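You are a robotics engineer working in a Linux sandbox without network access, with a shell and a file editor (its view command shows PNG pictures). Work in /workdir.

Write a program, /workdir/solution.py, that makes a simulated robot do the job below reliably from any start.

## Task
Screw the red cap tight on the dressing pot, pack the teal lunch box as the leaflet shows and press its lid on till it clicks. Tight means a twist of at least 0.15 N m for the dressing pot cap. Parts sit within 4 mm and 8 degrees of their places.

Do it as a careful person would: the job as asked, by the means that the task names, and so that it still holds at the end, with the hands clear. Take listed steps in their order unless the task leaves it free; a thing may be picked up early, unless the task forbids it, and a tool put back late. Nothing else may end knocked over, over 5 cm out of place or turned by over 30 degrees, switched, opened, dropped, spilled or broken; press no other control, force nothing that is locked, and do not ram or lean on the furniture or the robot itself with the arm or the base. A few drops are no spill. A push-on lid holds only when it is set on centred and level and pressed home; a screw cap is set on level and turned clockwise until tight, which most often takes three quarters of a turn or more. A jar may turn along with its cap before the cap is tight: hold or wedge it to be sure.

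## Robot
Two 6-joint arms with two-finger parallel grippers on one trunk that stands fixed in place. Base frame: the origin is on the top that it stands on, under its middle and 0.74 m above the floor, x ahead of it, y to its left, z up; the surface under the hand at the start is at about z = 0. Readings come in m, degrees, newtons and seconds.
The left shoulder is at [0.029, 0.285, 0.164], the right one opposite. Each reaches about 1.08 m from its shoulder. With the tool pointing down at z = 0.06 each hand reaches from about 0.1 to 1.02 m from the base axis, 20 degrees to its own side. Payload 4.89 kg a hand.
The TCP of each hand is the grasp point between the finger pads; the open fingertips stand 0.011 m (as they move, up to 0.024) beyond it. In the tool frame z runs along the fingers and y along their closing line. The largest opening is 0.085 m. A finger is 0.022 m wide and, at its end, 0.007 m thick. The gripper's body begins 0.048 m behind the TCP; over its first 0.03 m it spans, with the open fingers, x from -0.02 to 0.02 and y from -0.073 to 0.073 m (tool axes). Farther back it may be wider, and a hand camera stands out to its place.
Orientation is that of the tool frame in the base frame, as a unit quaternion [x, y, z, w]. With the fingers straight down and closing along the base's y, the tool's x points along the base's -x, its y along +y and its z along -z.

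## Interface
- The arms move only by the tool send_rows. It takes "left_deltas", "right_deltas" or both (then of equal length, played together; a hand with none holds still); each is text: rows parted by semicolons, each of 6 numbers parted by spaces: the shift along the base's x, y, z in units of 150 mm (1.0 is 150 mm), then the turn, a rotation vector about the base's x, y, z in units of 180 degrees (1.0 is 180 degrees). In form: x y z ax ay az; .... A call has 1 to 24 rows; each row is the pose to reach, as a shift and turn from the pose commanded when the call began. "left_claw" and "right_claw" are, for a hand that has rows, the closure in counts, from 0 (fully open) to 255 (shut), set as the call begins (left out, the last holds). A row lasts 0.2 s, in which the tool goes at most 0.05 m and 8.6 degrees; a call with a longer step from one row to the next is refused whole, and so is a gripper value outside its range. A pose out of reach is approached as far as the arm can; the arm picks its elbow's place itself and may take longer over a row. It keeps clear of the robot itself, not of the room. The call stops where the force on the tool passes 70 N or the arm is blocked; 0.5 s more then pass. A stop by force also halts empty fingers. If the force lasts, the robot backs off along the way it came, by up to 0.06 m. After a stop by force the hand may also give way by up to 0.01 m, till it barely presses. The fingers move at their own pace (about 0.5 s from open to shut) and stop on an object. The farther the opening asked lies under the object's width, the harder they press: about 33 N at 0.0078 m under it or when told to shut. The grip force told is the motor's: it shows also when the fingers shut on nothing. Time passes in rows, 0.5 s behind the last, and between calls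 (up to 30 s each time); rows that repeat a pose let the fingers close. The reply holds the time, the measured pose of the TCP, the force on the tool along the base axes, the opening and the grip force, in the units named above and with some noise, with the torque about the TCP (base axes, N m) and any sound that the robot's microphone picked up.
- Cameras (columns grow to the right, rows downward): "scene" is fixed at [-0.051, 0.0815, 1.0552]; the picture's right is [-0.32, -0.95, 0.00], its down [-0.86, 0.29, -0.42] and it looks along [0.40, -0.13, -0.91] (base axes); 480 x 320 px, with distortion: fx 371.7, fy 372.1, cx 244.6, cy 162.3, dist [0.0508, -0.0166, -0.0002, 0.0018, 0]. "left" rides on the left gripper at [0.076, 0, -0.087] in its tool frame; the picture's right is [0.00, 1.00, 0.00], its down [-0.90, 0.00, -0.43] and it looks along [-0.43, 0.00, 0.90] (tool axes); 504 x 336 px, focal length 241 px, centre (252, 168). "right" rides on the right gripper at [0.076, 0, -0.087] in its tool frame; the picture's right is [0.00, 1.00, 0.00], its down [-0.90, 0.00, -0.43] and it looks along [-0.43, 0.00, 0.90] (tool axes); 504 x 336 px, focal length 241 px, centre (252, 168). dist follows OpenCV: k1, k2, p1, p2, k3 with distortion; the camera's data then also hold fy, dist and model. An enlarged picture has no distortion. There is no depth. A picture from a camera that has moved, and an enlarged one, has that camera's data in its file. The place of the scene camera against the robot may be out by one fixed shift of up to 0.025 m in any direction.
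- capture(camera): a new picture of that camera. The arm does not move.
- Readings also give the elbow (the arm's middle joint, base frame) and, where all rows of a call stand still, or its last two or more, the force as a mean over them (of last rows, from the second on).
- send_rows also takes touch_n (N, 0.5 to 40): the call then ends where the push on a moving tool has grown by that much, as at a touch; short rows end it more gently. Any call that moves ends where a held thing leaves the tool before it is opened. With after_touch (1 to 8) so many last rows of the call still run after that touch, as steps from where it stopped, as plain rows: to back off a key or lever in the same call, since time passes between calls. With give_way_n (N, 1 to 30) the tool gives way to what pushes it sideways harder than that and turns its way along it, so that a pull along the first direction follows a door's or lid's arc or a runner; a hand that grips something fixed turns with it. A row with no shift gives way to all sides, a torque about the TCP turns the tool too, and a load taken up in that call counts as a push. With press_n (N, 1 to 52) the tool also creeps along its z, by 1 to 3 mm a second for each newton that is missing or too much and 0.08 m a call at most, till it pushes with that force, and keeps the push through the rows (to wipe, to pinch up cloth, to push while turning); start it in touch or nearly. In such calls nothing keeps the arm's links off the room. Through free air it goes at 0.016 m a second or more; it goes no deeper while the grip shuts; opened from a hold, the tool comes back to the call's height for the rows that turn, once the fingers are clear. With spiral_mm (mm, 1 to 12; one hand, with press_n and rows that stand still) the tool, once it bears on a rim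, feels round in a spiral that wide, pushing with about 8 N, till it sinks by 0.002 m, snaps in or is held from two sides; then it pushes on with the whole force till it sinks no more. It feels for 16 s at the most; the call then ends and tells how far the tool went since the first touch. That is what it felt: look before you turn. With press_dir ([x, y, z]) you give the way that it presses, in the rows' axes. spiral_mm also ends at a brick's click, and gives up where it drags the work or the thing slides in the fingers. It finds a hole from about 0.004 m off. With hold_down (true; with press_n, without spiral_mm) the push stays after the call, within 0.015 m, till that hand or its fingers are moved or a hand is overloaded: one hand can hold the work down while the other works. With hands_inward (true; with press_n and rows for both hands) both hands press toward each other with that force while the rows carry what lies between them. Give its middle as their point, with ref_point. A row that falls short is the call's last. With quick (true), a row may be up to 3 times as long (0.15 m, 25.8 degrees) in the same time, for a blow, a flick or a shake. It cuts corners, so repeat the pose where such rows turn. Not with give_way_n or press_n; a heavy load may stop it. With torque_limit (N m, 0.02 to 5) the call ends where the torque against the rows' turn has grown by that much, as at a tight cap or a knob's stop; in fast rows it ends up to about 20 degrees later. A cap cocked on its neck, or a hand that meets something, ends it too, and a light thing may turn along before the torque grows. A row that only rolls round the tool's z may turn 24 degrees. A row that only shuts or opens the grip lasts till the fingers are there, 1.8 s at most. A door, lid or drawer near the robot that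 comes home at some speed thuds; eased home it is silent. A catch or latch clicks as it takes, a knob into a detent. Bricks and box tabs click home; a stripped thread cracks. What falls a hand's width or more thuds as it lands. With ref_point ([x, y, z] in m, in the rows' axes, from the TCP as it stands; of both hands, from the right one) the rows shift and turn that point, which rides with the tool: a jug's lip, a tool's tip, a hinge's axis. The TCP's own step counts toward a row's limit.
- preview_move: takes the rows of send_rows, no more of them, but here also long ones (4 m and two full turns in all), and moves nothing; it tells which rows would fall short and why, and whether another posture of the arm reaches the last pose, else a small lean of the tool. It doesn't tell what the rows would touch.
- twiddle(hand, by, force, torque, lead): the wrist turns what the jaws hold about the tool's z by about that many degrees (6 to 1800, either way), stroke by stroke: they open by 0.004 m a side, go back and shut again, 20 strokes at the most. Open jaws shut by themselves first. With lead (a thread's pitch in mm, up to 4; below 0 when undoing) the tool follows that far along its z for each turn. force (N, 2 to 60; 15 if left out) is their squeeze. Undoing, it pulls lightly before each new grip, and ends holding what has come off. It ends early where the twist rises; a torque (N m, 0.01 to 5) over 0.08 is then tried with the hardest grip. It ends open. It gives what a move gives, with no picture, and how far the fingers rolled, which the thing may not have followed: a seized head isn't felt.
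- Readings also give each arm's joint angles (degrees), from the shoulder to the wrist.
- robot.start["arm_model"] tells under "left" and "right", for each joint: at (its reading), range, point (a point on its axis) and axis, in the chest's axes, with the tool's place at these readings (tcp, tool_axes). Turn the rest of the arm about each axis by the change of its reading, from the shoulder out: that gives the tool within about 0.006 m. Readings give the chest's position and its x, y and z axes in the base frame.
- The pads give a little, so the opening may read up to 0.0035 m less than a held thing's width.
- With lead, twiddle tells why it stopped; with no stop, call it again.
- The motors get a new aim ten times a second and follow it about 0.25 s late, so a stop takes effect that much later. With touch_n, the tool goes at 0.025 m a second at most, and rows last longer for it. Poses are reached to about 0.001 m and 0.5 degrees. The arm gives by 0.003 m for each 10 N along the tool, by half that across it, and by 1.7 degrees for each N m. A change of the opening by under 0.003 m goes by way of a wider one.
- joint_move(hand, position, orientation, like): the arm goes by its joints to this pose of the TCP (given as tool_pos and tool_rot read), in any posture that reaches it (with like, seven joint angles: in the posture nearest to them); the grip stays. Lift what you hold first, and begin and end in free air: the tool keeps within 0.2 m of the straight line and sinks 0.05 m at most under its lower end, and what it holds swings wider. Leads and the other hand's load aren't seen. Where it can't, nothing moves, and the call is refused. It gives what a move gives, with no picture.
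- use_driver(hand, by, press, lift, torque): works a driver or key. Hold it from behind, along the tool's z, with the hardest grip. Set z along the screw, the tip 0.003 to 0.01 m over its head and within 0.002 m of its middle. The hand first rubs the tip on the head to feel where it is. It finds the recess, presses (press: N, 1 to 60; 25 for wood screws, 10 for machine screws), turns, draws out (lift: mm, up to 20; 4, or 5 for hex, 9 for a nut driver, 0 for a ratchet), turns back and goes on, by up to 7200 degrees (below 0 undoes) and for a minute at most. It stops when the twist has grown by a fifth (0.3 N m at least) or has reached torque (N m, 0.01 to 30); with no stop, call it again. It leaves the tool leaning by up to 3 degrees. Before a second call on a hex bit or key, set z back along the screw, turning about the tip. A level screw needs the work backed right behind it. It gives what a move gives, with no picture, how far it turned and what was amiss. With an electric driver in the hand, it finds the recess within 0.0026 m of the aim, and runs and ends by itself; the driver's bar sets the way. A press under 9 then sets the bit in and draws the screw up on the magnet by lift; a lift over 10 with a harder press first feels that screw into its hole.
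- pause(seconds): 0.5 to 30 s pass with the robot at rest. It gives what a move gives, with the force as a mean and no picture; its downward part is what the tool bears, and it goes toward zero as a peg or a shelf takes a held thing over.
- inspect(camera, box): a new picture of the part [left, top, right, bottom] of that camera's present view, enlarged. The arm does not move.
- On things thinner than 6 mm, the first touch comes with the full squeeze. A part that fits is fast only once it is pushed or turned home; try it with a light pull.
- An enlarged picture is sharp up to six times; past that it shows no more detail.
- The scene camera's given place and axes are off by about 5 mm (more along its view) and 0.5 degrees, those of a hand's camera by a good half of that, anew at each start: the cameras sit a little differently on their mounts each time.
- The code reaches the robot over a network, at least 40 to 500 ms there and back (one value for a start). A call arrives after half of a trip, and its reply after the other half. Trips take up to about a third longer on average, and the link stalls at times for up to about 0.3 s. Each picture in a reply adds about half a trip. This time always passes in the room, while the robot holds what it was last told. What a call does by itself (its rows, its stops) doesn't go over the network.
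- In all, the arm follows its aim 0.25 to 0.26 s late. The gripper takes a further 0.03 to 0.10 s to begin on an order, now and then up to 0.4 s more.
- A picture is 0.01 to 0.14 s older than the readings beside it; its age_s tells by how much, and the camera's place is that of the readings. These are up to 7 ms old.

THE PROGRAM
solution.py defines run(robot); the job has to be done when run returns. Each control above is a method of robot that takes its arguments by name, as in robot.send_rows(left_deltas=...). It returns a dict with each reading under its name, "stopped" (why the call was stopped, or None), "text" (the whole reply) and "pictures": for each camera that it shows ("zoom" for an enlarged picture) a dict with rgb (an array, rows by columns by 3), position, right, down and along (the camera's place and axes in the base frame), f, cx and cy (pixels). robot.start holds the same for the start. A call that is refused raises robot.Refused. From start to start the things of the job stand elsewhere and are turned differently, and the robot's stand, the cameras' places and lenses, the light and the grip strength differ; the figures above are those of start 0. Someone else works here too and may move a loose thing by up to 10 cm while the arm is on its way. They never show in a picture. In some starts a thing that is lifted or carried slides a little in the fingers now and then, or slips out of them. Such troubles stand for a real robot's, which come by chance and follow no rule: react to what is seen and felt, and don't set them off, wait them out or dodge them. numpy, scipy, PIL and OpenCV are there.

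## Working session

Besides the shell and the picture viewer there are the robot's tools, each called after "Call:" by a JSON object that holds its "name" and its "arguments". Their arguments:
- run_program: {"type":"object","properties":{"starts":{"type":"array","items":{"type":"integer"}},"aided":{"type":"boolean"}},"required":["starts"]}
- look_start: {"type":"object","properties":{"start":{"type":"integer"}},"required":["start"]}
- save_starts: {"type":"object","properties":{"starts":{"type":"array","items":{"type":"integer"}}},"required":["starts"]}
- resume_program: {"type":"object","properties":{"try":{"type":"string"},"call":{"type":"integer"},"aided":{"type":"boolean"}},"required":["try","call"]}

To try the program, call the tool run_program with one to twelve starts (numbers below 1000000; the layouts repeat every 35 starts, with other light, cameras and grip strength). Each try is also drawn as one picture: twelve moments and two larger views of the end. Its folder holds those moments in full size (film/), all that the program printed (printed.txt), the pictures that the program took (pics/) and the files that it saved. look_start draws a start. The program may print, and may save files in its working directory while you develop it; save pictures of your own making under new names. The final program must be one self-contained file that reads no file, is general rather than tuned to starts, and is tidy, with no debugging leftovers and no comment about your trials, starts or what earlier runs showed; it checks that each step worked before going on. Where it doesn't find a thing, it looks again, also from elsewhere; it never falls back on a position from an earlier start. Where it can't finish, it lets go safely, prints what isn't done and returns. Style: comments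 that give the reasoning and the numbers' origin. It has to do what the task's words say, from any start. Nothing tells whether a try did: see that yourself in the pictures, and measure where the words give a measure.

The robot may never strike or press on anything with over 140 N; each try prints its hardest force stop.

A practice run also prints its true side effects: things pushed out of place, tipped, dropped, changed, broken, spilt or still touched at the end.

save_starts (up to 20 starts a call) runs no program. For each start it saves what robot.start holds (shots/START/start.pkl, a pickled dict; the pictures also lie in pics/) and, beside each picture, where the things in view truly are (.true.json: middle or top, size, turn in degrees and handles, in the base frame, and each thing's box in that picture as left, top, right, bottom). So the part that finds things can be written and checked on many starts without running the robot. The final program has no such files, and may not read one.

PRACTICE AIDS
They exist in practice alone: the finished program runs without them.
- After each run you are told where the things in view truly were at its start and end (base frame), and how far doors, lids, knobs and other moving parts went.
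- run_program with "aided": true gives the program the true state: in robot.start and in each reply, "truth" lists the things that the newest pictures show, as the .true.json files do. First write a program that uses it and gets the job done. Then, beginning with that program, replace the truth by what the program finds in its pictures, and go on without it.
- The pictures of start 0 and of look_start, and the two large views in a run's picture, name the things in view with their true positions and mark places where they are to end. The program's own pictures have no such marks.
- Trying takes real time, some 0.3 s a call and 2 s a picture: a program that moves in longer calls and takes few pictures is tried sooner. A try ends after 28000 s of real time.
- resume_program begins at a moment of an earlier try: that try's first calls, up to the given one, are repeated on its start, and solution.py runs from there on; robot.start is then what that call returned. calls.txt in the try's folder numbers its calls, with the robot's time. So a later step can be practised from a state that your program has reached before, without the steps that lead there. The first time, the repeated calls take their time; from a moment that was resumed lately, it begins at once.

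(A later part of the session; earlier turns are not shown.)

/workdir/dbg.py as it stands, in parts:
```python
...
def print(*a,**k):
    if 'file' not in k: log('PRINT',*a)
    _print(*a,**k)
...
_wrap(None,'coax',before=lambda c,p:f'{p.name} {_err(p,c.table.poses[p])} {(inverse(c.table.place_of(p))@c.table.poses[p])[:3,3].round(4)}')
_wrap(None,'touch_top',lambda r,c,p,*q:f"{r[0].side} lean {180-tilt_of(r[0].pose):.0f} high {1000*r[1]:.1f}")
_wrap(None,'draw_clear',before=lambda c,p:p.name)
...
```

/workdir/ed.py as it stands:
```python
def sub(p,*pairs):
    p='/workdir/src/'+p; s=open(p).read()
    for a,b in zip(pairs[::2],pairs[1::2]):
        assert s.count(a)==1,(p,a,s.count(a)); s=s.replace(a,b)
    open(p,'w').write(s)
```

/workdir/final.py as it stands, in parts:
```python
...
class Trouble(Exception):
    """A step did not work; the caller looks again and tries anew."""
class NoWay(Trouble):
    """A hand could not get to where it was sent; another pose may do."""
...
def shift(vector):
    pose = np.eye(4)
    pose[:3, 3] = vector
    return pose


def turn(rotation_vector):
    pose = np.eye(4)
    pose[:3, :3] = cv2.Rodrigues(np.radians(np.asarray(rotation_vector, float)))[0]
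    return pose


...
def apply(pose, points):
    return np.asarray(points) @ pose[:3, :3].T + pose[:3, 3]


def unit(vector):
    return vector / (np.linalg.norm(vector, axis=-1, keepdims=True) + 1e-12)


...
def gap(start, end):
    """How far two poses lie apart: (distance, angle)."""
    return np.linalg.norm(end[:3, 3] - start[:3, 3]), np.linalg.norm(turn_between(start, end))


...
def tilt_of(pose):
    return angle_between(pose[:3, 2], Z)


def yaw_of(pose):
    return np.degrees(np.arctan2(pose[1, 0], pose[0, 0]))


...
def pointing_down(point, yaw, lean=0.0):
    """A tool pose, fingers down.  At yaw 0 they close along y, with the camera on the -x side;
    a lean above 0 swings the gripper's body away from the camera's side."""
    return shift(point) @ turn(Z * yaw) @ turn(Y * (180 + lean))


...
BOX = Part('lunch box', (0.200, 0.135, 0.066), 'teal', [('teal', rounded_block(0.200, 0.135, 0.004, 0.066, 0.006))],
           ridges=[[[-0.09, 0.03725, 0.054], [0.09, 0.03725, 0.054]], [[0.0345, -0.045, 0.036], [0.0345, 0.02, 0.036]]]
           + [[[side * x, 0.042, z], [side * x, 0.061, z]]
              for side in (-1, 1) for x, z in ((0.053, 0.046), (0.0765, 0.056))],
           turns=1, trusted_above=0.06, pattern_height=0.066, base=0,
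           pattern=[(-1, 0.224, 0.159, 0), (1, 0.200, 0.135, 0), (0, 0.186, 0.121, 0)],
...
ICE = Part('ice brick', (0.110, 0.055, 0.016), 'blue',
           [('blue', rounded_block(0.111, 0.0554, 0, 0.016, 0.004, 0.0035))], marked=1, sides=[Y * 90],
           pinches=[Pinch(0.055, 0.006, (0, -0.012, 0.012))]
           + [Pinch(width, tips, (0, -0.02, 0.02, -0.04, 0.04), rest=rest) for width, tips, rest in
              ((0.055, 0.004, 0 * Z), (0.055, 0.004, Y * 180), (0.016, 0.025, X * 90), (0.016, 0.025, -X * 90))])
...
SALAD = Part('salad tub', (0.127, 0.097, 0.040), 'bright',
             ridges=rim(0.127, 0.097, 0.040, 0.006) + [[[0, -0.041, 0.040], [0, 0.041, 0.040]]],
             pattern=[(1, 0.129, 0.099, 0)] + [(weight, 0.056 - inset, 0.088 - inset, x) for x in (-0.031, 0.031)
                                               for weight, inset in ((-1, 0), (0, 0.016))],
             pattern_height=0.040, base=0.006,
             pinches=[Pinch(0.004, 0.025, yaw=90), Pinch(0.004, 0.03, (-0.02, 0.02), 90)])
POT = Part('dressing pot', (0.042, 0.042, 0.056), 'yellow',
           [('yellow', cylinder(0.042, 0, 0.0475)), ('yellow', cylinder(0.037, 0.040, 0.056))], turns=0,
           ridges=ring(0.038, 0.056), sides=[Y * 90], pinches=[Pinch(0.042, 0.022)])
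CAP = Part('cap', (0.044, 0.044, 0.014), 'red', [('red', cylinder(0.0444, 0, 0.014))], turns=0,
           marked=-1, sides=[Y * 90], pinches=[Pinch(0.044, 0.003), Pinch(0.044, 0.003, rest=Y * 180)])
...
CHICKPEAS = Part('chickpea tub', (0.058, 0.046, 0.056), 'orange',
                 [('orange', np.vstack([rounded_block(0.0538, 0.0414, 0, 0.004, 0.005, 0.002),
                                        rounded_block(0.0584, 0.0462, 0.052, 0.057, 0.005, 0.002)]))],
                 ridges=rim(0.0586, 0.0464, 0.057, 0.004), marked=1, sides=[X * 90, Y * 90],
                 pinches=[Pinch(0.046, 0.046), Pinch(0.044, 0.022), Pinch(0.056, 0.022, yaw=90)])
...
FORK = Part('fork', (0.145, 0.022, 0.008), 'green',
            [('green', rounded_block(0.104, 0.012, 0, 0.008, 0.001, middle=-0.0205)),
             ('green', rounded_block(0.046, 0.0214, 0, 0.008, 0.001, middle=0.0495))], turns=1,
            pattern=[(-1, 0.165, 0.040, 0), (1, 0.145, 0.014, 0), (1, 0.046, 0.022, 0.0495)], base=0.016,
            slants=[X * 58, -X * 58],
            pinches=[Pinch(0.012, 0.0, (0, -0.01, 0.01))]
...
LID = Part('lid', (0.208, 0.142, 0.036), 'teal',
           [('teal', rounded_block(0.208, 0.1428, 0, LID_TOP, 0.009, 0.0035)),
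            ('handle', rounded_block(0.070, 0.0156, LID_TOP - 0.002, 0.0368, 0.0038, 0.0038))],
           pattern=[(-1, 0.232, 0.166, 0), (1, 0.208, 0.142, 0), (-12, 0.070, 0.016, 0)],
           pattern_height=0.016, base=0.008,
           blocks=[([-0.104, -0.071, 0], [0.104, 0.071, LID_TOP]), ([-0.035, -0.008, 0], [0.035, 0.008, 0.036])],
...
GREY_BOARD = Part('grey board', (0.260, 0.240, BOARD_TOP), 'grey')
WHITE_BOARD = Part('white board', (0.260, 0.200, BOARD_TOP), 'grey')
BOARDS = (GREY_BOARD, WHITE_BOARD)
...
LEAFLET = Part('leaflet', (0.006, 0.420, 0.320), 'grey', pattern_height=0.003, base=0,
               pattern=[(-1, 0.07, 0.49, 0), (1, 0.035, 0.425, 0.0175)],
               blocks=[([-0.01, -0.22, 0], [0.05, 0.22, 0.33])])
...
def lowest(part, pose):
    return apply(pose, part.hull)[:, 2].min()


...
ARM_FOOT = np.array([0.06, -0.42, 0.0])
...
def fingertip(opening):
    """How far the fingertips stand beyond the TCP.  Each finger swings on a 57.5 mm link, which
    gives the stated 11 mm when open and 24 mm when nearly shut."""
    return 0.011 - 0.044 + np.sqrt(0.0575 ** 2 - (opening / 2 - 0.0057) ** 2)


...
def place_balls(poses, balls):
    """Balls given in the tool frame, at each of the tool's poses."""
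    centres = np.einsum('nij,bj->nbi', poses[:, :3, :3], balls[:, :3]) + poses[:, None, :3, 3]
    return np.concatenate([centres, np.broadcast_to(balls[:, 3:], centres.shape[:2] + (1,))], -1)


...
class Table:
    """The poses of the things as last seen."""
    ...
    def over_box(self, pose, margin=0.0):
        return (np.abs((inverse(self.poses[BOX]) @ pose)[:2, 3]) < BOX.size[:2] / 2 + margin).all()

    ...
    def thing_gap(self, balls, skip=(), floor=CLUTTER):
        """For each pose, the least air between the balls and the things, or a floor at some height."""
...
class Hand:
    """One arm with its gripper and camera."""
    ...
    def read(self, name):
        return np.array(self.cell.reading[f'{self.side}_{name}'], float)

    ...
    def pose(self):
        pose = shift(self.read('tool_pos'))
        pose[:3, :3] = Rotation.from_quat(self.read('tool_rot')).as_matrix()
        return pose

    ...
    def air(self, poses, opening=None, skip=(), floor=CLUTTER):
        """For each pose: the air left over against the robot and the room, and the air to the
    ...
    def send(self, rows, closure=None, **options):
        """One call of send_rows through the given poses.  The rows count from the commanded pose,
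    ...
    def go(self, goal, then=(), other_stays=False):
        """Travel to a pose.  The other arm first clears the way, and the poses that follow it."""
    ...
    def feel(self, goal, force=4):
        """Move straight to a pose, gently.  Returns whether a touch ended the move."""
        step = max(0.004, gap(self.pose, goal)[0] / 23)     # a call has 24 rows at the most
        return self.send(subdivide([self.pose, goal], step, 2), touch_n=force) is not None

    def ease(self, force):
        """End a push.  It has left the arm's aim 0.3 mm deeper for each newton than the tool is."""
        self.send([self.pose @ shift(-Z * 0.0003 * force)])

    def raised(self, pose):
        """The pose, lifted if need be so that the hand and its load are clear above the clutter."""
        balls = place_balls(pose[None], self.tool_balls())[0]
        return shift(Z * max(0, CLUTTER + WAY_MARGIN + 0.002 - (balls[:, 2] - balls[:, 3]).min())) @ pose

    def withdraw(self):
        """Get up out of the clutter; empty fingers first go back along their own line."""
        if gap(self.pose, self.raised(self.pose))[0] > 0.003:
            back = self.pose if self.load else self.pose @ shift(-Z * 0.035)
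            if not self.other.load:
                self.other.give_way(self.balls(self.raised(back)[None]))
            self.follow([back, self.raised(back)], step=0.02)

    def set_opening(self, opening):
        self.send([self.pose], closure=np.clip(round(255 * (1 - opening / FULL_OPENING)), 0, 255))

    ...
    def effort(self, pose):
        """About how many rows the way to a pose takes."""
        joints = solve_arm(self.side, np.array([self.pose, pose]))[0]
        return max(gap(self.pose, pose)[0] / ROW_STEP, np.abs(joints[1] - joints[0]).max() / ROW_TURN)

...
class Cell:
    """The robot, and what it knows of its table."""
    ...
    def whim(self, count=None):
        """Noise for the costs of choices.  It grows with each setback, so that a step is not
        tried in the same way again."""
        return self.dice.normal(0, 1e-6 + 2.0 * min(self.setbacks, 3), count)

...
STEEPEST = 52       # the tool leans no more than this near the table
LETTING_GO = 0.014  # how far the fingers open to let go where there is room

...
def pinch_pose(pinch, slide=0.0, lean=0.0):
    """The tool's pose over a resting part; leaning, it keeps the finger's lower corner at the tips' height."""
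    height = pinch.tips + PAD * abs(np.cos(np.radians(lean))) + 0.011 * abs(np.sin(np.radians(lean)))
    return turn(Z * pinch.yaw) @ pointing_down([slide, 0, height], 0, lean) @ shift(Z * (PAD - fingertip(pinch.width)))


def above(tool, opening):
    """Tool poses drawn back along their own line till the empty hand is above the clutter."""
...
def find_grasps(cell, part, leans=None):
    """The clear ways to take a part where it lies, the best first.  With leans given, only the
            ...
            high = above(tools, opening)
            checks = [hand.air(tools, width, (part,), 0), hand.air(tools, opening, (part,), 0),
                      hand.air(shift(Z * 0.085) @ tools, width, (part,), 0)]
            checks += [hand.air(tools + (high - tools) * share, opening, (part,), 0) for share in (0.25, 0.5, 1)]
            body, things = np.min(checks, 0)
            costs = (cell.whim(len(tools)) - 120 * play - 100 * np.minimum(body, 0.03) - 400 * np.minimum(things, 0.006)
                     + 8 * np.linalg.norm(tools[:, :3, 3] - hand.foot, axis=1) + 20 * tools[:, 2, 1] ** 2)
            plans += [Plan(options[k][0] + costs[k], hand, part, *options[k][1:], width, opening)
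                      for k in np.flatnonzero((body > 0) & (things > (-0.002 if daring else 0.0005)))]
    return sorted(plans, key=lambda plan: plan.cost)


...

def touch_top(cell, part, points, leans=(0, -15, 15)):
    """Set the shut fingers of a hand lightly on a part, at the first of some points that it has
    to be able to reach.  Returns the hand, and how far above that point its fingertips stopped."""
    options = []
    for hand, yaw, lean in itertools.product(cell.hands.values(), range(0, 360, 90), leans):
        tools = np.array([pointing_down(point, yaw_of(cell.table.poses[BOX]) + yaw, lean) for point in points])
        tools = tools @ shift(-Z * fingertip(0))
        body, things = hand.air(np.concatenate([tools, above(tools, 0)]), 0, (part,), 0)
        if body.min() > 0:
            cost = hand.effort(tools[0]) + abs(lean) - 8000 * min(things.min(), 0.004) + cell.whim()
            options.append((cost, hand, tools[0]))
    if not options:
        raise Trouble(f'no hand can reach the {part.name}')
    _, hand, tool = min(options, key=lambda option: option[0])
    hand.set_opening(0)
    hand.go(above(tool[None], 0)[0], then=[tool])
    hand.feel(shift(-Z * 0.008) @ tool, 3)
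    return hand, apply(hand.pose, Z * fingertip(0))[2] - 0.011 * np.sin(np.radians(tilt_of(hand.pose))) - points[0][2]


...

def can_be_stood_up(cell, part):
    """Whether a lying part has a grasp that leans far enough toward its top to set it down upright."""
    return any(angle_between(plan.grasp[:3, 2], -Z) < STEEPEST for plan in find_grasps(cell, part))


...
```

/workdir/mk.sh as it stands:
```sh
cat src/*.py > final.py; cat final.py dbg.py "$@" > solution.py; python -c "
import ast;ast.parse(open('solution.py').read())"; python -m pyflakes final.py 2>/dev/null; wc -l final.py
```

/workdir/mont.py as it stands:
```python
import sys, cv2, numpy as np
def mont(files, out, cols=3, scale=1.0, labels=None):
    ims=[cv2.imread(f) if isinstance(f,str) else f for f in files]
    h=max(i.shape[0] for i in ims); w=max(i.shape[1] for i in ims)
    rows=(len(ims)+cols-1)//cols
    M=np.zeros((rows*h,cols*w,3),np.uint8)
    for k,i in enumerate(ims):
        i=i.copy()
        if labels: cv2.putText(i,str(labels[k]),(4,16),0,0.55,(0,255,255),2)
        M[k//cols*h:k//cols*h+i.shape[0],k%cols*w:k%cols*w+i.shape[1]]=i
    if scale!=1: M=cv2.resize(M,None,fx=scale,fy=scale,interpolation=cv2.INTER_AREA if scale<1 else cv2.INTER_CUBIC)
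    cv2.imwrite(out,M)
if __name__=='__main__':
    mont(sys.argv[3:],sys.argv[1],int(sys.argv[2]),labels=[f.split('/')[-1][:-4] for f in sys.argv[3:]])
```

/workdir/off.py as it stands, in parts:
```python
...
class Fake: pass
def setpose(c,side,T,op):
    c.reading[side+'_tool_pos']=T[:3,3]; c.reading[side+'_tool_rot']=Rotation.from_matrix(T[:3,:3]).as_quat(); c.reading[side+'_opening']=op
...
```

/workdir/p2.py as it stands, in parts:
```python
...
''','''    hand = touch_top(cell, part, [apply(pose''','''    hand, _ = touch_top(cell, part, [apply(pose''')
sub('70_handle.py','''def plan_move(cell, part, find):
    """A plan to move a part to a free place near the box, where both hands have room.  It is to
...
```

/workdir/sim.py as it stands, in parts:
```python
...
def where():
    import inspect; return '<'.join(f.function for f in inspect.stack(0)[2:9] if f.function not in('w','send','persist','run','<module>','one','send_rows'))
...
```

View /workdir/v/m.png

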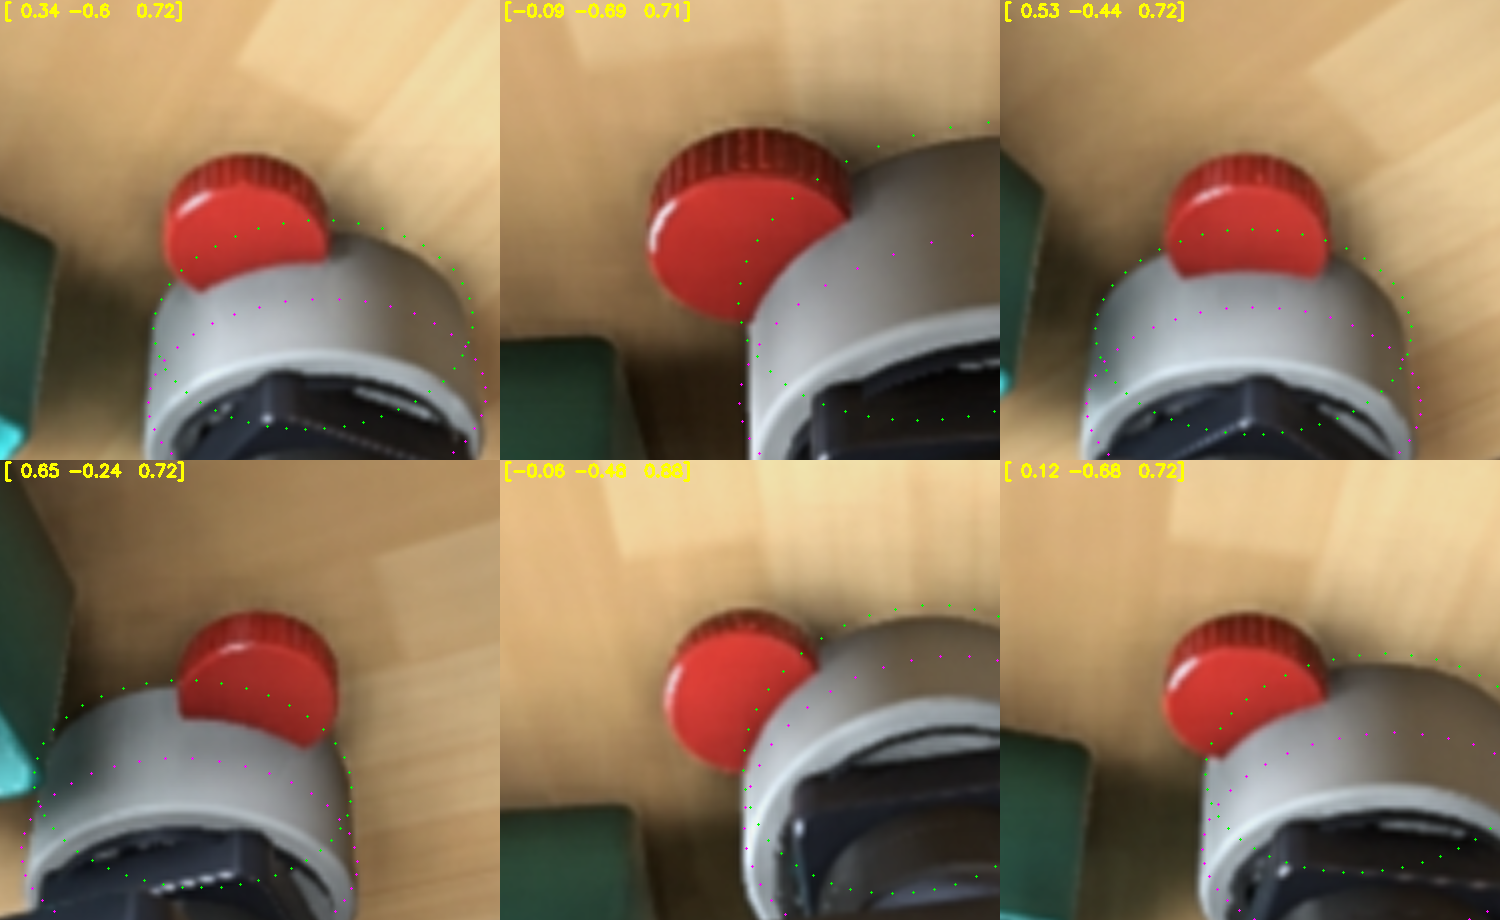

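```bash
cd /workdir; export OMP_NUM_THREADS=1 OPENBLAS_NUM_THREADS=1; cat e2.py; cat t_self2.py; cat > t_353b.py <<'E'
from off import *
def mkcell():
    c=Fake(); c.reading={}; c.table=Table(); c.hands={s:Hand(c,s) for s in('left','right')}; c.setbacks=2; c.dice=np.random.default_rng(0); c.whim=lambda n=None:Cell.whim(c,n)
    for k,y in(('left',.3),('right',-.3)): setpose(c,k,pointing_down([.3,y,.3],0),0.085)
    P=lambda x,y,z,a: shift([x,y,z])@turn(Z*a)
    c.table.poses={BOX:P(.189,.054,0,175),ICE:P(.053,.219,0,-104),SALAD:P(.401,.348,.008,-9),CHICKPEAS:P(.059,-.295,0,7),POT:P(.134,-.156,0,0),FORK:P(.286,.316,.016,-90),CAP:P(.044,-.037,0,0),LID:P(.35,-.228,.008,-92),GREY_BOARD:P(.31,-.227,0,0),WHITE_BOARD:P(.31,.316,0,0),LEAFLET:P(.475,.029,0,0)@turn(Y*33)}
    return c
if __name__=='__main__':
    c=mkcell(); pose=c.table.poses[CAP]
    for h in c.hands.values():
      for slide in (0,0.005,0.009):
        O=[(a,l,s) for a in range(0,360,15) for l in range(-45,46,15) for s in (slide,-slide)]
        T=np.array([pose@turn(Z*a)@pinch_pose(CAP.pinches[0],s,l) for a,l,s in O])
        b,t=np.min([h.air(T,0.049,(CAP,),0),h.air(above(T,0.049),0.049,(CAP,),0)],0); bl=h.air(shift(Z*0.085)@T,0.044,(CAP,),0)[0]
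        k=np.argsort(-np.where(t>0,b,-1))[:3]; print(h.side,slide,[(O[i],round(b[i]*1000),round(t[i]*1000),'lift',round(bl[i]*1000)) for i in k])
      for off in (0,0.01,0.015):
        O=[(a,l,m) for a in range(0,360,15) for l in range(-45,46,15) for m in (0,-15,15,-30,30)]
        p=pose[:3,3]+unit(pose[:3,3])*off+Z*0.014
        T=np.array([pointing_down(p,a,l)@turn(X*m)@shift(-Z*fingertip(0)) for a,l,m in O])
        b,t=np.min([h.air(T,0,(CAP,),0),h.air(above(T,0),0,(CAP,),0)],0)
        k=np.argsort(-np.where(t>0,b,-1))[:3]; print(' touch',h.side,off,[(O[i],round(b[i]*1000),round(t[i]*1000)) for i in k])
E
python t_353b.py
```

```text
def rowtext(start,rows):
    out=[]; acc=None
    return ';'.join(' '.join(f'{v:.5f}' for v in np.append((row[:3,3]-start[:3,3])/0.15,turn_between(start,row)/180)) for row in rows)
def run(robot):
    c=setup(robot); rise(c); h=c.hands['right']
    h.other.go(pointing_down([0.35,0.5,0.4],30,0))
    h.go(pointing_down([0.42,-0.42,0.36],0,0)); s=h.pose
    rng=np.random.default_rng(int(robot.start['right_tool_pos'][0]*1e4)); out=[]; t0=time.time()
    while len(out)<260:
        kind=rng.choice(['in','down','mast'],p=[.45,.35,.2])
        b=rng.uniform(-10,60); yaw=rng.uniform(-170,170); lean=rng.normal(0,1,2)*rng.choice([0,12,28]); z=rng.uniform(0.02,0.4)
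        if kind=='in': A=h.compose([b,0.4,z,yaw,*lean]); B=h.compose([b,0.02,z,yaw,*lean])
        if kind=='down': r=rng.uniform(0.12,0.26); A=h.compose([b,r,0.45,yaw,*lean]); B=h.compose([b,r,0.0,yaw,*lean])
        if kind=='mast':
            A=h.compose([0,0.4,z,yaw,*lean]); a=np.radians(rng.uniform(-70,40)); A[:2,3]=0.35*np.cos(a),0.35*np.sin(a); B=A.copy(); B[:2,3]=0
        M=A.copy(); M[:3,3]=0.42,-0.42,0.36
        way=subdivide([s,M,A],0.04,8)
        w=np.array(way); _,ok,up,lo=solve_arm('right',w)
        if not ok.all(): continue
        r=robot.preview_move(right_deltas=rowtext(s,[M,A,B]))
        out.append(dict(kind=kind,A=A,B=B,text=r['text']))
    for o in out[:5]: print(o['text'])
    pickle.dump(dict(out=out,other=h.other.pose),open('prev.pkl','wb')); print(time.time()-t0)
exec(open('off.py').read())
exec(open('exp_base.py').read())
R=pickle.load(open('data/self.pkl','rb'))
c,L,tr=load('data/c1.pkl'); c.table=Tab(); c.table.wall_gap=lambda b:np.ones(len(b)); h=c.hands['right']
for why in set(r[1] for r in R):
    P=np.array([r[2] for r in R if r[1]==why]); b,_=h.air(P,0.085); print(why,len(P),(b>0).sum(),np.percentile(b[b>-1]*1000,[5,50,90,99,100]).round() if (b>-1).any() else '')
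P=np.array([r[2] for r in R if 'body' in r[1]]); ang,ok,up,lo=solve_arm('right',P); g=ball_gap(up,MAST)*1000
o=np.argsort(g)
for i in o[:130:3]: print(P[i,:3,3].round(2),ang[i].round(),g[i].round(), (h.air(P[i:i+1],0.085)[0]*1000).round())
left 0 [((315, 45, 0), -15, 5, 'lift', -34), ((315, 45, 0), -15, 5, 'lift', -34), ((315, 30, 0), -19, 4, 'lift', -32)]
left 0.005 [((315, 45, 0.005), -10, 5, 'lift', -29), ((300, 45, 0.005), -17, 5, 'lift', -23), ((315, 30, 0.005), -18, 5, 'lift', -28)]
left 0.009 [((315, 45, 0.009), -7, 5, 'lift', -25), ((330, 45, 0.009), -9, 1, 'lift', -31), ((150, -45, -0.009), -9, 1, 'lift', -31)]
 touch left 0 [((45, -15, -30), -14, 10), ((225, 15, 30), -14, 10), ((225, 30, 30), -14, 8)]
 touch left 0.01 [((45, -15, -30), -4, 10), ((225, 15, 30), -4, 10), ((225, 30, 30), -4, 8)]
 touch left 0.015 [((45, -30, -30), 1, 8), ((225, 30, 30), 1, 8), ((225, 15, 30), 1, 10)]
right 0 [((315, 45, 0), -15, 5, 'lift', -34), ((315, 45, 0), -15, 5, 'lift', -34), ((315, 30, 0), -19, 4, 'lift', -32)]
right 0.005 [((315, 45, 0.005), -13, 5, 'lift', -29), ((315, 30, 0.005), -18, 5, 'lift', -28), ((300, 30, 0.005), -19, 5, 'lift', -22)]
right 0.009 [((330, 45, 0.009), -9, 1, 'lift', -31), ((150, -45, -0.009), -9, 1, 'lift', -31), ((315, 45, 0.009), -13, 5, 'lift', -25)]
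 touch right 0 [((45, 0, -30), -14, 12), ((300, 45, 30), -14, 6), ((15, 45, -30), -14, 6)]
 touch right 0.01 [((45, 0, -30), -4, 12), ((30, 45, -30), -4, 3), ((15, 45, -30), -4, 6)]
 touch right 0.015 [((45, 0, -30), 1, 12), ((30, 45, -30), 1, 6), ((15, 45, -30), 1, 6)]
```

```bash
cd /workdir; export OMP_NUM_THREADS=1 OPENBLAS_NUM_THREADS=1; cat > t_map.py <<'E'
from t_353b import *
part=BYNAME[sys.argv[1]]
c=mkcell()
for p in (ICE,SALAD,CHICKPEAS,POT,FORK,CAP,LID): del c.table.poses[p]
c.table.poses[BOX]=shift([.33,.03,0])
def reach(points,L,yaws,slack):
    R=np.array([pointing_down([0,0,0],a,l)@turn(X*m)@shift(-Z*fingertip(0)) for a in yaws for l,m in L])
    for h in c.hands.values():
        ok=np.ones(len(R),bool)
        for p in points:
            T=shift(p)@R[ok]
            b,t=np.min([h.air(T,0,(part,),0),h.air(above(T,0),0,(part,),0)],0); ok[ok]=b>-slack
            if not ok.any(): break
        if ok.any(): return True
for x in np.arange(0.16,-0.045,-0.02):
    row=''
    for y in np.arange(0,-0.58,-0.02):
        p=np.array([x,y,0])
        if np.linalg.norm(p-ARM_FOOT)<0.075+0.02 or np.linalg.norm(p)<0.04: row+=' #'; continue
        c.table.poses[part]=shift(p)
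        if x>0.15 and y>-0.25 or find_grasps(c,part): row+=' .'; continue
        top=p+Z*part.size[2]; mv=unit(np.array([.275,0,0])-p)*0.05
        away=unit(p) if y>-0.2 else unit(p-ARM_FOOT)
        A=[(0,0),(15,0),(-15,0),(30,0),(-30,0)]; B=[(0,0),(0,20),(0,-20),(0,35),(0,-35)]; C=[(l,m) for l in (0,25,-25,45,-45) for m in (0,30,-30)]
        row+=' '+('d' if reach([top,top+mv],A,range(0,360,90),0) else 'b' if any(reach([top+away*o,top+away*(o+.05)],B,range(0,360,30),0.005) for o in (0,0.012)) else 'c' if any(reach([top+away*o,top+away*(o+.05)],C,range(0,360,30),0.005) for o in (0,0.012)) else 'X')
    print(f'{x:5.2f}',row,flush=True)
E
timeout 550 python t_map.py cap > m1.txt & timeout 550 python t_map.py "dressing pot" > m2.txt; wait; cat m1.txt; echo; cat m2.txt
```

```text
 0.16  . . . . . . . . . . . . . . . . . . b b b b b b b . . . .
 0.14  . . . . . . . . . . . . . . . . . b b # # # # # b b . . .
 0.12  . . . . . . . . . . . . . . . . b b # # # # # # # b b . .
 0.10  d d . . . . . . . . . . . . . . b # # # # # # # # # b . .
 0.08  d d d . . . . . . . . . . . . d b # # # # # # # # # b b .
 0.06  c b b d . . . . . . . . . . . . b # # # # # # # # # b . .
 0.04  X X b b . . . . . . . . . . . d b # # # # # # # # # b b .
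 0.02  # # X b . . . . . . . . . . . . b # # # # # # # # # b . .
 0.00  # # X b . . . . . . . . . . . . b b # # # # # # # b b . .
-0.02  # # X b . . . . . . . . . . . . . b b # # # # # c b . . .

 0.16  . . . . . . . . . . . . . . . . . . . d b b b d d . . . .
 0.14  . . . . . . . . . . . . . . . . . . b # # # # # b b . . .
 0.12  . . . . . . . . . . . . . . . . . b # # # # # # # b . . .
 0.10  . . . . . . . . . . . . . . . . d # # # # # # # # # b . .
 0.08  b b . . . . . . . . . . . . . . b # # # # # # # # # b . .
 0.06  c c b . . . . . . . . . . . . . b # # # # # # # # # b . .
 0.04  X X b b . . . . . . . . . . . . b # # # # # # # # # b . .
 0.02  # # X b . . . . . . . . . . . . b # # # # # # # # # b . .
 0.00  # # X b . . . . . . . . . . . . . b # # # # # # # b b . .
-0.02  # # X b . . . . . . . . . . . . . d b # # # # # b b . . .
-0.04  # X b b . . . . . . . . . . . . . . . b b b c b b . . . .
```

```bash
cd /workdir; export OMP_NUM_THREADS=1 OPENBLAS_NUM_THREADS=1; python - <<'E'
import re
from ed import sub
s=open('src/70_handle.py').read()
a=s.index('def touch_top'); b=s.index('def can_be_stood_up')
s=s[:a]+'''def touch_top(cell, part, points, cramped=False):
    """Set the shut fingers of a hand lightly on a part, at the first of some points that it has
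    to be able to reach.  Returns the hand, and how far above that point its fingertips stopped.
    In a cramped place the hand may lean further, and sideways too, where the fingers are slimmest."""
    leans = [0 * Y, -15 * Y, 15 * Y] + cramped * [-30 * Y, 30 * Y, -20 * X, 20 * X, -35 * X, 35 * X]
    tools = np.array([[pointing_down(point, yaw_of(cell.table.poses[BOX]) + yaw) @ turn(lean)
                       for yaw in range(0, 360, 30 if cramped else 90) for lean in leans] for point in points])
    tools = tools @ shift(-Z * fingertip(0))
    tools[..., 2, 3] += np.abs(tools[..., 2, :2]) @ [0.011, 0.007]      # the tips bear with their lowest edge
    options = []
    for hand in cell.hands.values():
        body, things = np.min([hand.air(poses, 0, (part,), 0) for low in tools for poses in (low, above(low, 0))], 0)
        costs = cell.whim(len(body)) - 8000 * np.minimum(things, 0.004) - 3000 * np.minimum(body, 0)
        options += [(costs[k] + hand.effort(tools[0, k]) - tilt_of(tools[0, k]), hand, tools[0, k])
                    for k in np.flatnonzero((body > -RESERVE) & (things > -0.002) if cramped else body > 0)]
    if not options:
        raise NoWay(f'no hand can reach the {part.name}')
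    _, hand, tool = min(options, key=lambda option: option[0])
    hand.set_opening(0)
    hand.go(above(tool[None], 0)[0], then=[tool])
    if not hand.feel(shift(Z * 0.008) @ tool, 3):
        hand.feel(shift(-Z * 0.008) @ tool, 3)
    return hand, (hand.pose - tool)[2, 3]


def draw_clear(cell, part):
    """Where the fingers cannot get round a part, draw it out under their tips: away from its
    neighbours, and toward the middle of the table."""
    table, pose = cell.table, cell.table.poses[part]
    # The tips go to where the upright through its middle leaves it.
    top = apply(pose, part.middle) + Z * np.min(part.size / 2 / (np.abs(pose[2, :3]) + 1e-9))
    top[2] = min(top[2], apply(pose, part.hull)[:, 2].max())
    moves = np.array([apply(turn(Z * bearing), X * 0.05) for bearing in range(0, 360, 20)])
    ways = [place_balls(np.array([shift(move * share) for move in moves]) @ pose, part.balls)
            for share in (0.3, 0.6, 1)]
    free = np.min([table.thing_gap(balls, (part,), -1) for balls in ways], 0) > -0.003     # it may begin in touch
    free &= not table.over_box(pose)
    costs = (100 * np.linalg.norm(top + moves - (table.landmark - X * 0.2), axis=1) + cell.whim(len(moves)) / 3
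             - 200 * np.minimum(table.thing_gap(ways[-1], (part, *BOARDS), -1), 0.04))
    # If the middle is out of reach, they go as far ahead as does not tip the part, even at a friction of 0.7.
    furthest = max(0, part.size[1] / 2 - 0.7 * (top[2] - lowest(part, pose)))
    for ahead, move in itertools.product(np.unique([0, furthest]), moves[free][np.argsort(costs[free])]):
        with suppress(NoWay):
            hand, height = touch_top(cell, part, top + unit(move) * ahead + np.outer([0, 0.5, 1], move), cramped=True)
            break
    else:
        raise Trouble(f'the {part.name} cannot be moved to where it is needed')
    if not -0.007 < height < 0.005:     # the handle of a fork on its edge is 5 mm lower than its head
        raise Trouble(f'the fingertips find no hold on the {part.name}')
    hand.send([shift(move * share) @ hand.pose for share in np.linspace(0, 1, 24)], press_n=5, press_dir=[0, 0, -1])
    hand.ease(5)
    hand.withdraw()


'''+s[b:]
open('src/70_handle.py','w').write(s)
sub('70_handle.py',"""LETTING_GO = 0.014 ""","""RESERVE = 0.005     # what the margins to the robot's own body have to spare, for a cramped place
LETTING_GO = 0.014 """,
"np.flatnonzero((body > 0) & (things > (-0.002 if daring else 0.0005)))]","np.flatnonzero((body > -RESERVE * daring) & (things > (-0.002 if daring else 0.0005)))]")
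sub('50_hand.py','''        """Get up out of the clutter; empty fingers first go back along their own line."""
        if gap(self.pose, self.raised(self.pose))[0] > 0.003:
            back = self.pose if self.load else self.pose @ shift(-Z * 0.035)
''','''        """Get up out of the clutter.  Empty fingers first go back along their own line, and
        further so if a part of the robot hangs over them."""
        if gap(self.pose, self.raised(self.pose))[0] > 0.003:
            backs = [self.pose @ shift(-Z * way) for way in ((0,) if self.load else (0.035, 0.08))]
            back = max(backs, key=lambda pose: min(self.air(self.raised(pose)[None])[0][0], 0))
''')
E
grep -n "touch_top" src/*.py sim.py | cut -c1-170; sh mk.sh; awk 'length>120' final.py; sed -n 88,104p runs/043_start353/calls.txt | tr '\n' ';'
```

```text
src/70_handle.py:165:def touch_top(cell, part, points, cramped=False):
src/70_handle.py:208:            hand, height = touch_top(cell, part, top + unit(move) * ahead + np.outer([0, 0.5, 1], move), cramped=True)
src/90_job.py:132:    hand, height = touch_top(cell, part, [apply(cell.table.place_of(part), Z * part.size[2])])
src/90_job.py:145:    hand, _ = touch_top(cell, part, [apply(pose, handles[k]), apply(place, handles[k])])
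sim.py:103:    if 'touch_top' in w[1]: _feel(s,shift(Z*0.008)@goal,force); return True
2220 final.py
88 143.1 s inspect;89 144.2 s send_rows;90 145.2 s send_rows;91 146.1 s send_rows;92 147.0 s send_rows;93 148.0 s send_rows;94 148.9 s send_rows;95 149.9 s send_rows;96 154.6 s send_rows;97 156.0 s send_rows;98 157.1 s send_rows;99 158.9 s send_rows;100 160.4 s send_rows;101 160.6 s capture;102 161.0 s inspect;103 163.7 s send_rows;104 164.0 s capture;
```

Call:
{"name": "resume_program", "arguments": {"try": "043_start353", "call": 103, "aided": true}}

```text
start 353: the program crashed; ended at 319 s after 87 calls; force stops 0; side effects: lb cap is still touched; picture: runs/044_start353/film.png
truly, at the start (base frame, m): teal lunch box middle [0.189, 0.054, 0.033], turned 175.0 degrees; ice brick middle [0.053, 0.219, 0.008], turned -104.0 degrees; salad tub middle [0.401, 0.348, 0.028], turned -9.0 degrees; chickpea tub middle [0.059, -0.295, 0.028], turned 7.0 degrees; lunch fork middle [0.286, 0.316, 0.02], turned -90.0 degrees; dressing pot cap middle [0.1, -0.072, 0.007], turned -86.0 degrees; lunch box lid middle [0.35, -0.228, 0.026], turned -92.0 degrees; white lunch box board middle [0.31, 0.316, 0.008], turned -90.0 degrees; lunch box leaflet middle [0.567, 0.029, 0.133], turned -90.0 degrees; grey lunch box board middle [0.31, -0.227, 0.004], turned -92.0 degrees
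truly, at the end (base frame, m): teal lunch box middle [0.189, 0.054, 0.033], turned 175.0 degrees; ice brick middle [0.053, 0.219, 0.008], turned -104.0 degrees; salad tub middle [0.401, 0.348, 0.028], turned -9.0 degrees; dressing pot middle [0.134, -0.156, 0.028], turned -34.0 degrees; lunch fork middle [0.286, 0.316, 0.02], turned -90.0 degrees; dressing pot cap middle [0.044, -0.038, 0.007], turned -88.0 degrees; lunch box lid middle [0.35, -0.228, 0.026], turned -92.0 degrees; white lunch box board middle [0.31, 0.316, 0.008], turned -90.0 degrees; grey lunch box board middle [0.31, -0.227, 0.004], turned -92.0 degrees; lunch box leaflet middle [0.567, 0.029, 0.133], turned -90.0 degrees
real 147 cpu 35 calls 87 pics 50
Traceback (most recent call last):
  File "solution.py", line 2314, in run
    try: _run2(robot)
         ~~~~~^^^^^^^
  File "solution.py", line 2298, in run
    try: _run(_Spy(robot))
         ~~~~^^^^^^^^^^^^^
  File "solution.py", line 2216, in run
    while steps and persist(cell, *steps[0][1:]):
                    ~~~~~~~^^^^^^^^^^^^^^^^^^^^^
  File "solution.py", line 2202, in persist
    step(cell, *arguments)
    ~~~~^^^^^^^^^^^^^^^^^^
  File "solution.py", line 1907, in cap_pot
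    hand = screw_cap_on(cell)
  File "solution.py", line 1751, in screw_cap_on
    hand = fetch(cell, CAP, lambda plan: plan.hand in strokes and (-strokes[plan.hand][1] / 40, None)).hand
           ~~~~~^^^^^^^^^^^^^^^^^^^^^^^^^^^^^^^^^^^^^^^^^^^^^^^^^^^^^^^^^^^^^^^^^^^^^^^^^^^^^^^^^^^^^^
  File "solution.py", line 1706, in fetch
    plan = arrange(cell, part, lambda: best_plan(find_grasps(cell, part, leans), goal_for))
  File "solution.py", line 1699, in arrange
    draw_clear(cell, part)
    ~~~~~~~~~~^^^^^^^^^^^^
  File "solution.py", line 2256, in w
    r=f(*a,**k)
  File "solution.py", line 1645, in draw_clear
    hand, height = touch_top(cell, part, top + unit(move) * ahead + np.outer([0, 0.5, 1], move), cramped=True)
                   ~~~~~~~~~^^^^^^^^^^^^^^^^^^^^^^^^^^^^^^^^^^^^^^^^^^^^^^^^^^^^^^^^^^^^^^^^^^^^^^^^^^^^^^^^^^
  File "solution.py", line 2257, in w
    if after: log(name,after(r,*a,**k))
                       ~~~~~^^^^^^^^^^
TypeError: <lambda>() got an unexpected keyword argument 'cramped'
```

```bash
cd /workdir; cut -c1-200 runs/044_start353/log.txt | head -50; grep touch_top runs/044_start353/log.txt
```

```text
[ 19 p  9 t207] calibrate right at [190.  54.  33.] err [0.9 0.2 0. ] tilt 0.0/0 dyaw -0.3 [0.96, 0.56] mount [ 1.  -2.7  4.9] [-0.04  0.1   0.03]
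[ 29 p 14 t226] calibrate left at [190.  54.  33.] err [ 1.  0. -0.] tilt 0.0/0 dyaw -0.5 [0.99, 0.56] mount [-1.2 -1.3  1.6] [ 0.04 -0.1  -0.02]
[ 35 p 18 t233] examine lid at [ 350. -229.   26.] err [ 0.2 -0.5 -0. ] tilt 0.0/0 dyaw 0.2 sh [0.89 0.7 ] n [186 155] doubt 0.5
[ 41 p 22 t240] examine ice brick at [ 53. 221.   5.] err [-0.1  2.3 -3.2] tilt 0.7/0 dyaw 0.1 sh [0.48 0.98] n [120 120] doubt 0.4
[ 47 p 26 t250] examine salad tub at [402. 349.  28.] err [0.8 0.5 0. ] tilt 0.0/0 dyaw -0.5 sh [0.86 1.  ] n [119 119] doubt 0.4
[ 53 p 30 t257] examine fork at [285. 316.  20.] err [-0.7 -0.3 -0. ] tilt 0.0/0 dyaw -0.1 sh [0.89 0.57] n [191 144] doubt 0.4
[ 59 p 34 t267] examine chickpea tub at [  59. -295.   28.] err [-0.1  0.3 -0. ] tilt 0.0/0 dyaw -0.7 sh [0.72 0.77] n [172 172] doubt 0.3
[ 65 p 38 t278] examine dressing pot at [ 134. -156.   28.] err [ 0.3  0.4 -0. ] tilt 0.0/0 dyaw -0.0 sh [0.87 0.87] n [156 160] doubt 0.3
[ 71 p 42 t287] examine cap at [ 44. -37.   7.] err [-0.4 -0.3 -0. ] tilt 0.0/0 dyaw -0.0 sh [0.99 1.  ] n [77 78] doubt 0.3
[ 77 p 46 t292] examine cap at [ 45. -37.   7.] err [ 0.7 -0.2 -0. ] tilt 0.0/0 dyaw 0.0 sh [1. 1.] n [77 71] doubt 0.3
[ 83 p 50 t299] examine dressing pot at [ 135. -156.   28.] err [0.5 0.1 0. ] tilt 0.0/0 dyaw -0.0 sh [0.81 0.91] n [145 159] doubt 0.3
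[ 83 p 50 t299] find_strokes {'right': (50, 160), 'left': (0, 160)}
[ 83 p 50 t299] plan_move cap
[ 83 p 50 t299] draw_clear cap
[ 86 p 50 t317] feel False off [ 1.  -1.1  0.1] [ 0.1 -0.1  0.1]
[ 87 p 50 t319] feel True off [-0.5 -0.1  6. ] [0.2 0.1 0. ]
[ 87 p 50 t319] Traceback (most recent call last):
  File "solution.py", line 2298, in run
    try: _run(_Spy(robot))
         ~~~~^^^^^^^^^^^^^
  File "solution.py", line 2216, in run
    while steps and persist(cell, *steps[0][1:]):
                    ~~~~~~~^^^^^^^^^^^^^^^^^^^^^
  File "solution.py", line 2202, in persist
    step(cell, *arguments)
    ~~~~^^^^^^^^^^^^^^^^^^
  File "solution.py", line 1907, in cap_pot
    hand = screw_cap_on(cell)
  File "solution.py", line 1751, in screw_cap_on
    hand = fetch(cell, CAP, lambda plan: plan.hand in strokes and (-strokes[plan.hand][1] / 40, None)).hand
           ~~~~~^^^^^^^^^^^^^^^^^^^^^^^^^^^^^^^^^^^^^^^^^^^^^^^^^^^^^^^^^^^^^^^^^^^^^^^^^^^^^^^^^^^^^^
  File "solution.py", line 1706, in fetch
    plan = arrange(cell, part, lambda: best_plan(find_grasps(cell, part, leans), goal_for))
  File "solution.py", line 1699, in arrange
    draw_clear(cell, part)
    ~~~~~~~~~~^^^^^^^^^^^^
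  File "solution.py", line 2256, in w
    r=f(*a,**k)
  File "solution.py", line 1645, in draw_clear
    hand, height = touch_top(cell, part, top + unit(move) * ahead + np.outer([0, 0.5, 1], move), cramped=True)
                   ~~~~~~~~~^^^^^^^^^^^^^^^^^^^^^^^^^^^^^^^^^^^^^^^^^^^^^^^^^^^^^^^^^^^^^^^^^^^^^^^^^^^^^^^^^^
  File "solution.py", line 2257, in w
    if after: log(name,after(r,*a,**k))
                       ~~~~~^^^^^^^^^^
TypeError: <lambda>() got an unexpected keyword argument 'cramped'

    hand, height = touch_top(cell, part, top + unit(move) * ahead + np.outer([0, 0.5, 1], move), cramped=True)
```

```bash
cd /workdir; sed -i "s/_wrap(None,'touch_top',lambda r,c,p,\*q:/_wrap(None,'touch_top',lambda r,c,p,*q,**k:/" dbg.py; sh mk.sh; sed -n 95,110p sim.py
```

```text
2220 final.py
Hand.picture=lambda s,p=None:View(s)
def _grasp(s,w): s.cell.reading[s.side+'_opening']=w; s.grip=w
Hand.grasp=_grasp
_feel=Hand.feel
def feel(s,goal,force=4):
    if s.load and 'set_down' in where2(): goal=shift(Z*0.02)@goal
    w=where2()
    if 'screw_cap_on' in w[1] or 'seat_lid' in w[1]: _feel(s,shift(Z*0.012)@goal,force); return True
    if 'touch_top' in w[1]: _feel(s,shift(Z*0.008)@goal,force); return True
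    return _feel(s,goal,force)
def where2():
    import inspect; return [f.function for f in inspect.stack(0)[1:4]]
Hand.feel=feel
def locate(s,part):
    pose=s.table.poses[part]; p=apply(pose,part.middle)
    for k in range(2): s.look_at(p,0.18+0.8*part.radius,lambda a,d:0,(part,))
```

Call:
{"name": "resume_program", "arguments": {"try": "043_start353", "call": 103, "aided": true}}

```text
start 353: the program ran to its end; ended at 1001 s after 451 calls; force stops 0; side effects: none; picture: runs/045_start353/film.png
truly, at the start (base frame, m): teal lunch box middle [0.189, 0.054, 0.033], turned 175.0 degrees; ice brick middle [0.053, 0.219, 0.008], turned -104.0 degrees; salad tub middle [0.401, 0.348, 0.028], turned -9.0 degrees; chickpea tub middle [0.059, -0.295, 0.028], turned 7.0 degrees; lunch fork middle [0.286, 0.316, 0.02], turned -90.0 degrees; dressing pot cap middle [0.1, -0.072, 0.007], turned -86.0 degrees; lunch box lid middle [0.35, -0.228, 0.026], turned -92.0 degrees; white lunch box board middle [0.31, 0.316, 0.008], turned -90.0 degrees; lunch box leaflet middle [0.567, 0.029, 0.133], turned -90.0 degrees; grey lunch box board middle [0.31, -0.227, 0.004], turned -92.0 degrees
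truly, at the end (base frame, m): teal lunch box middle [0.19, 0.056, 0.033], turned 175.0 degrees; salad tub middle [0.223, 0.067, 0.04], turned -6.0 degrees; chickpea tub middle [0.128, 0.103, 0.032], turned 175.0 degrees; dressing pot middle [0.122, 0.051, 0.032], turned 92.0 degrees; lunch fork middle [0.185, 0.005, 0.05], turned 174.0 degrees; dressing pot cap middle [0.122, 0.051, 0.058], turned 39.0 degrees; lunch box lid middle [0.19, 0.056, 0.074], turned 175.0 degrees; white lunch box board middle [0.31, 0.316, 0.008], turned -90.0 degrees; grey lunch box board middle [0.31, -0.227, 0.004], turned -92.0 degrees; lunch box leaflet middle [0.567, 0.029, 0.133], turned -90.0 degrees
Setback: the ice brick does not sit in its place.
The lunch box is packed and shut.
real 836 cpu 84 calls 451 pics 141
```

```bash
cd /workdir; cut -c1-200 runs/045_start353/log.txt | sed -n 12,34p; grep -B2 touch_top runs/045_start353/log.txt | cut -c1-150
```

```text
[ 83 p 50 t296] find_strokes {'right': (50, 160), 'left': (0, 160)}
[ 83 p 50 t296] plan_move cap
[ 83 p 50 t296] draw_clear cap
[ 86 p 50 t313] feel False off [0.2 0.  0.5] [-0.1  0.  -0.1]
[ 87 p 50 t315] feel True off [-0.  0.  6.] [-0.1  0.  -0.1]
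[ 87 p 50 t315] touch_top right lean 35 high -2.0
[ 88 p 50 t315]      r {'press_n': 5, 'press_dir': [0, 0, -1]} [102.6 -85.   36.5] j6 -27.2 F [-1.4, 0.1, 6.1] T [0.07, 0.07, 0.06] 0.0  []
[ 96 p 54 t329] examine cap at [ 81. -68.   7.] err [-0.3 -0.3 -0. ] tilt 0.0/0 dyaw -0.0 sh [1. 1.] n [120 115] doubt 0.2
[ 96 p 54 t329] plan_move cap
[ 96 p 54 t329] pick cap right cost -2.9 lean 15 open 0.068 tool yaw 121 goal [0.38  0.048 0.   ]
[102 p 55 t343] feel False off [ 1.  -0.5 -0.2] [ 0.1 -0.2 -0.1] last fit cap at [ 81. -68.   7.] err [0.  0.3 0. ] tilt 0.0/0 dyaw 0.0 sh [1.] n [120] doubt 0.2
[104 p 55 t347] pick grip 0.0442 30.7
[106 p 56 t350] in hand cap at [380.  47.  97.] err [0.2 0.2 2.3] tilt 4.8/1 dyaw -0.0 moved [ 0.2 -0.5 -2.4] [ 0.  -4.3  0. ] sh [0.77] [90]
[108 p 56 t356] feel True off [ 0.7  1.3 23.4] [ 0.1 -0.2  0.3]
[108 p 56 t356] release cap 0
[117 p 60 t368] examine cap at [380.  49.   7.] err [ 0.1 -0.4 -0. ] tilt 0.0/0 dyaw 0.0 sh [0.99 0.98] n [120 115] doubt 0.2
[117 p 60 t368] pick cap left cost -7.2 lean 0 open 0.068 tool yaw -120 goal None
[125 p 61 t383] feel False off [-0.2  0.5 -0.6] [ 0.1 -0.1  0.1] last fit cap at [380.  49.   7.] err [-0.3 -0.3 -0. ] tilt 0.0/0 dyaw -0.0 sh [0.95] n [120] doubt 0.1
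[127 p 61 t387] pick grip 0.0439 30.5
[130 p 62 t394] in hand cap at [ 134. -157.  112.] err [0.3 0.3 1.3] tilt 0.1/0 dyaw -0.0 moved [-0.1 -0.2 -0.9] [0. 0. 0.] sh [0.73, 0.75, 0.71, 0.69, 0.72, 0.64] [84]
[134 p 63 t398] feel True off [ 0.4  0.3 16.2] [0.1 0.1 0.1]
[135 p 63 t398]      l {'press_n': 10, 'spiral_mm': 3} [ 137.8 -155.1   75.9] j6 69.1 F [-1.2, 2.4, 10.0] T [0.1, 0.05, 0.02] 0.0439  []
[137 p 63 t416]      l {'press_n': 12} [ 139.1 -157.    74.5] j6 -90.8 F [1.7, 0.7, 11.8] T [0.12, 0.03, 0.02] 0.0439  []
[ 86 p 50 t313] feel False off [0.2 0.  0.5] [-0.1  0.  -0.1]
[ 87 p 50 t315] feel True off [-0.  0.  6.] [-0.1  0.  -0.1]
[ 87 p 50 t315] touch_top right lean 35 high -2.0
--
[228 p 75 t615] feel False off [-1.4  0.3  0.4] [ 0.2 -0.  -0. ]
[229 p 75 t617] feel True off [ 0.2  0.1 11.5] [ 0.2 -0.  -0. ]
[229 p 75 t617] touch_top left lean 0 high 3.5
--
[250 p 85 t646] feel False off [ 1.  -1.   1.2] [0.  0.1 0. ]
[251 p 85 t647] feel True off [1.  0.6 7.7] [0.  0.1 0. ]
[251 p 85 t647] touch_top left lean 0 high -0.3
--
[405 p131 t908] feel False off [0.1 1.9 0.5] [-0.2  0.   0.1]
[406 p131 t910] feel True off [0.3 0.3 7.7] [-0.2  0.   0.1]
[406 p131 t910] touch_top left lean 0 high -0.3
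```

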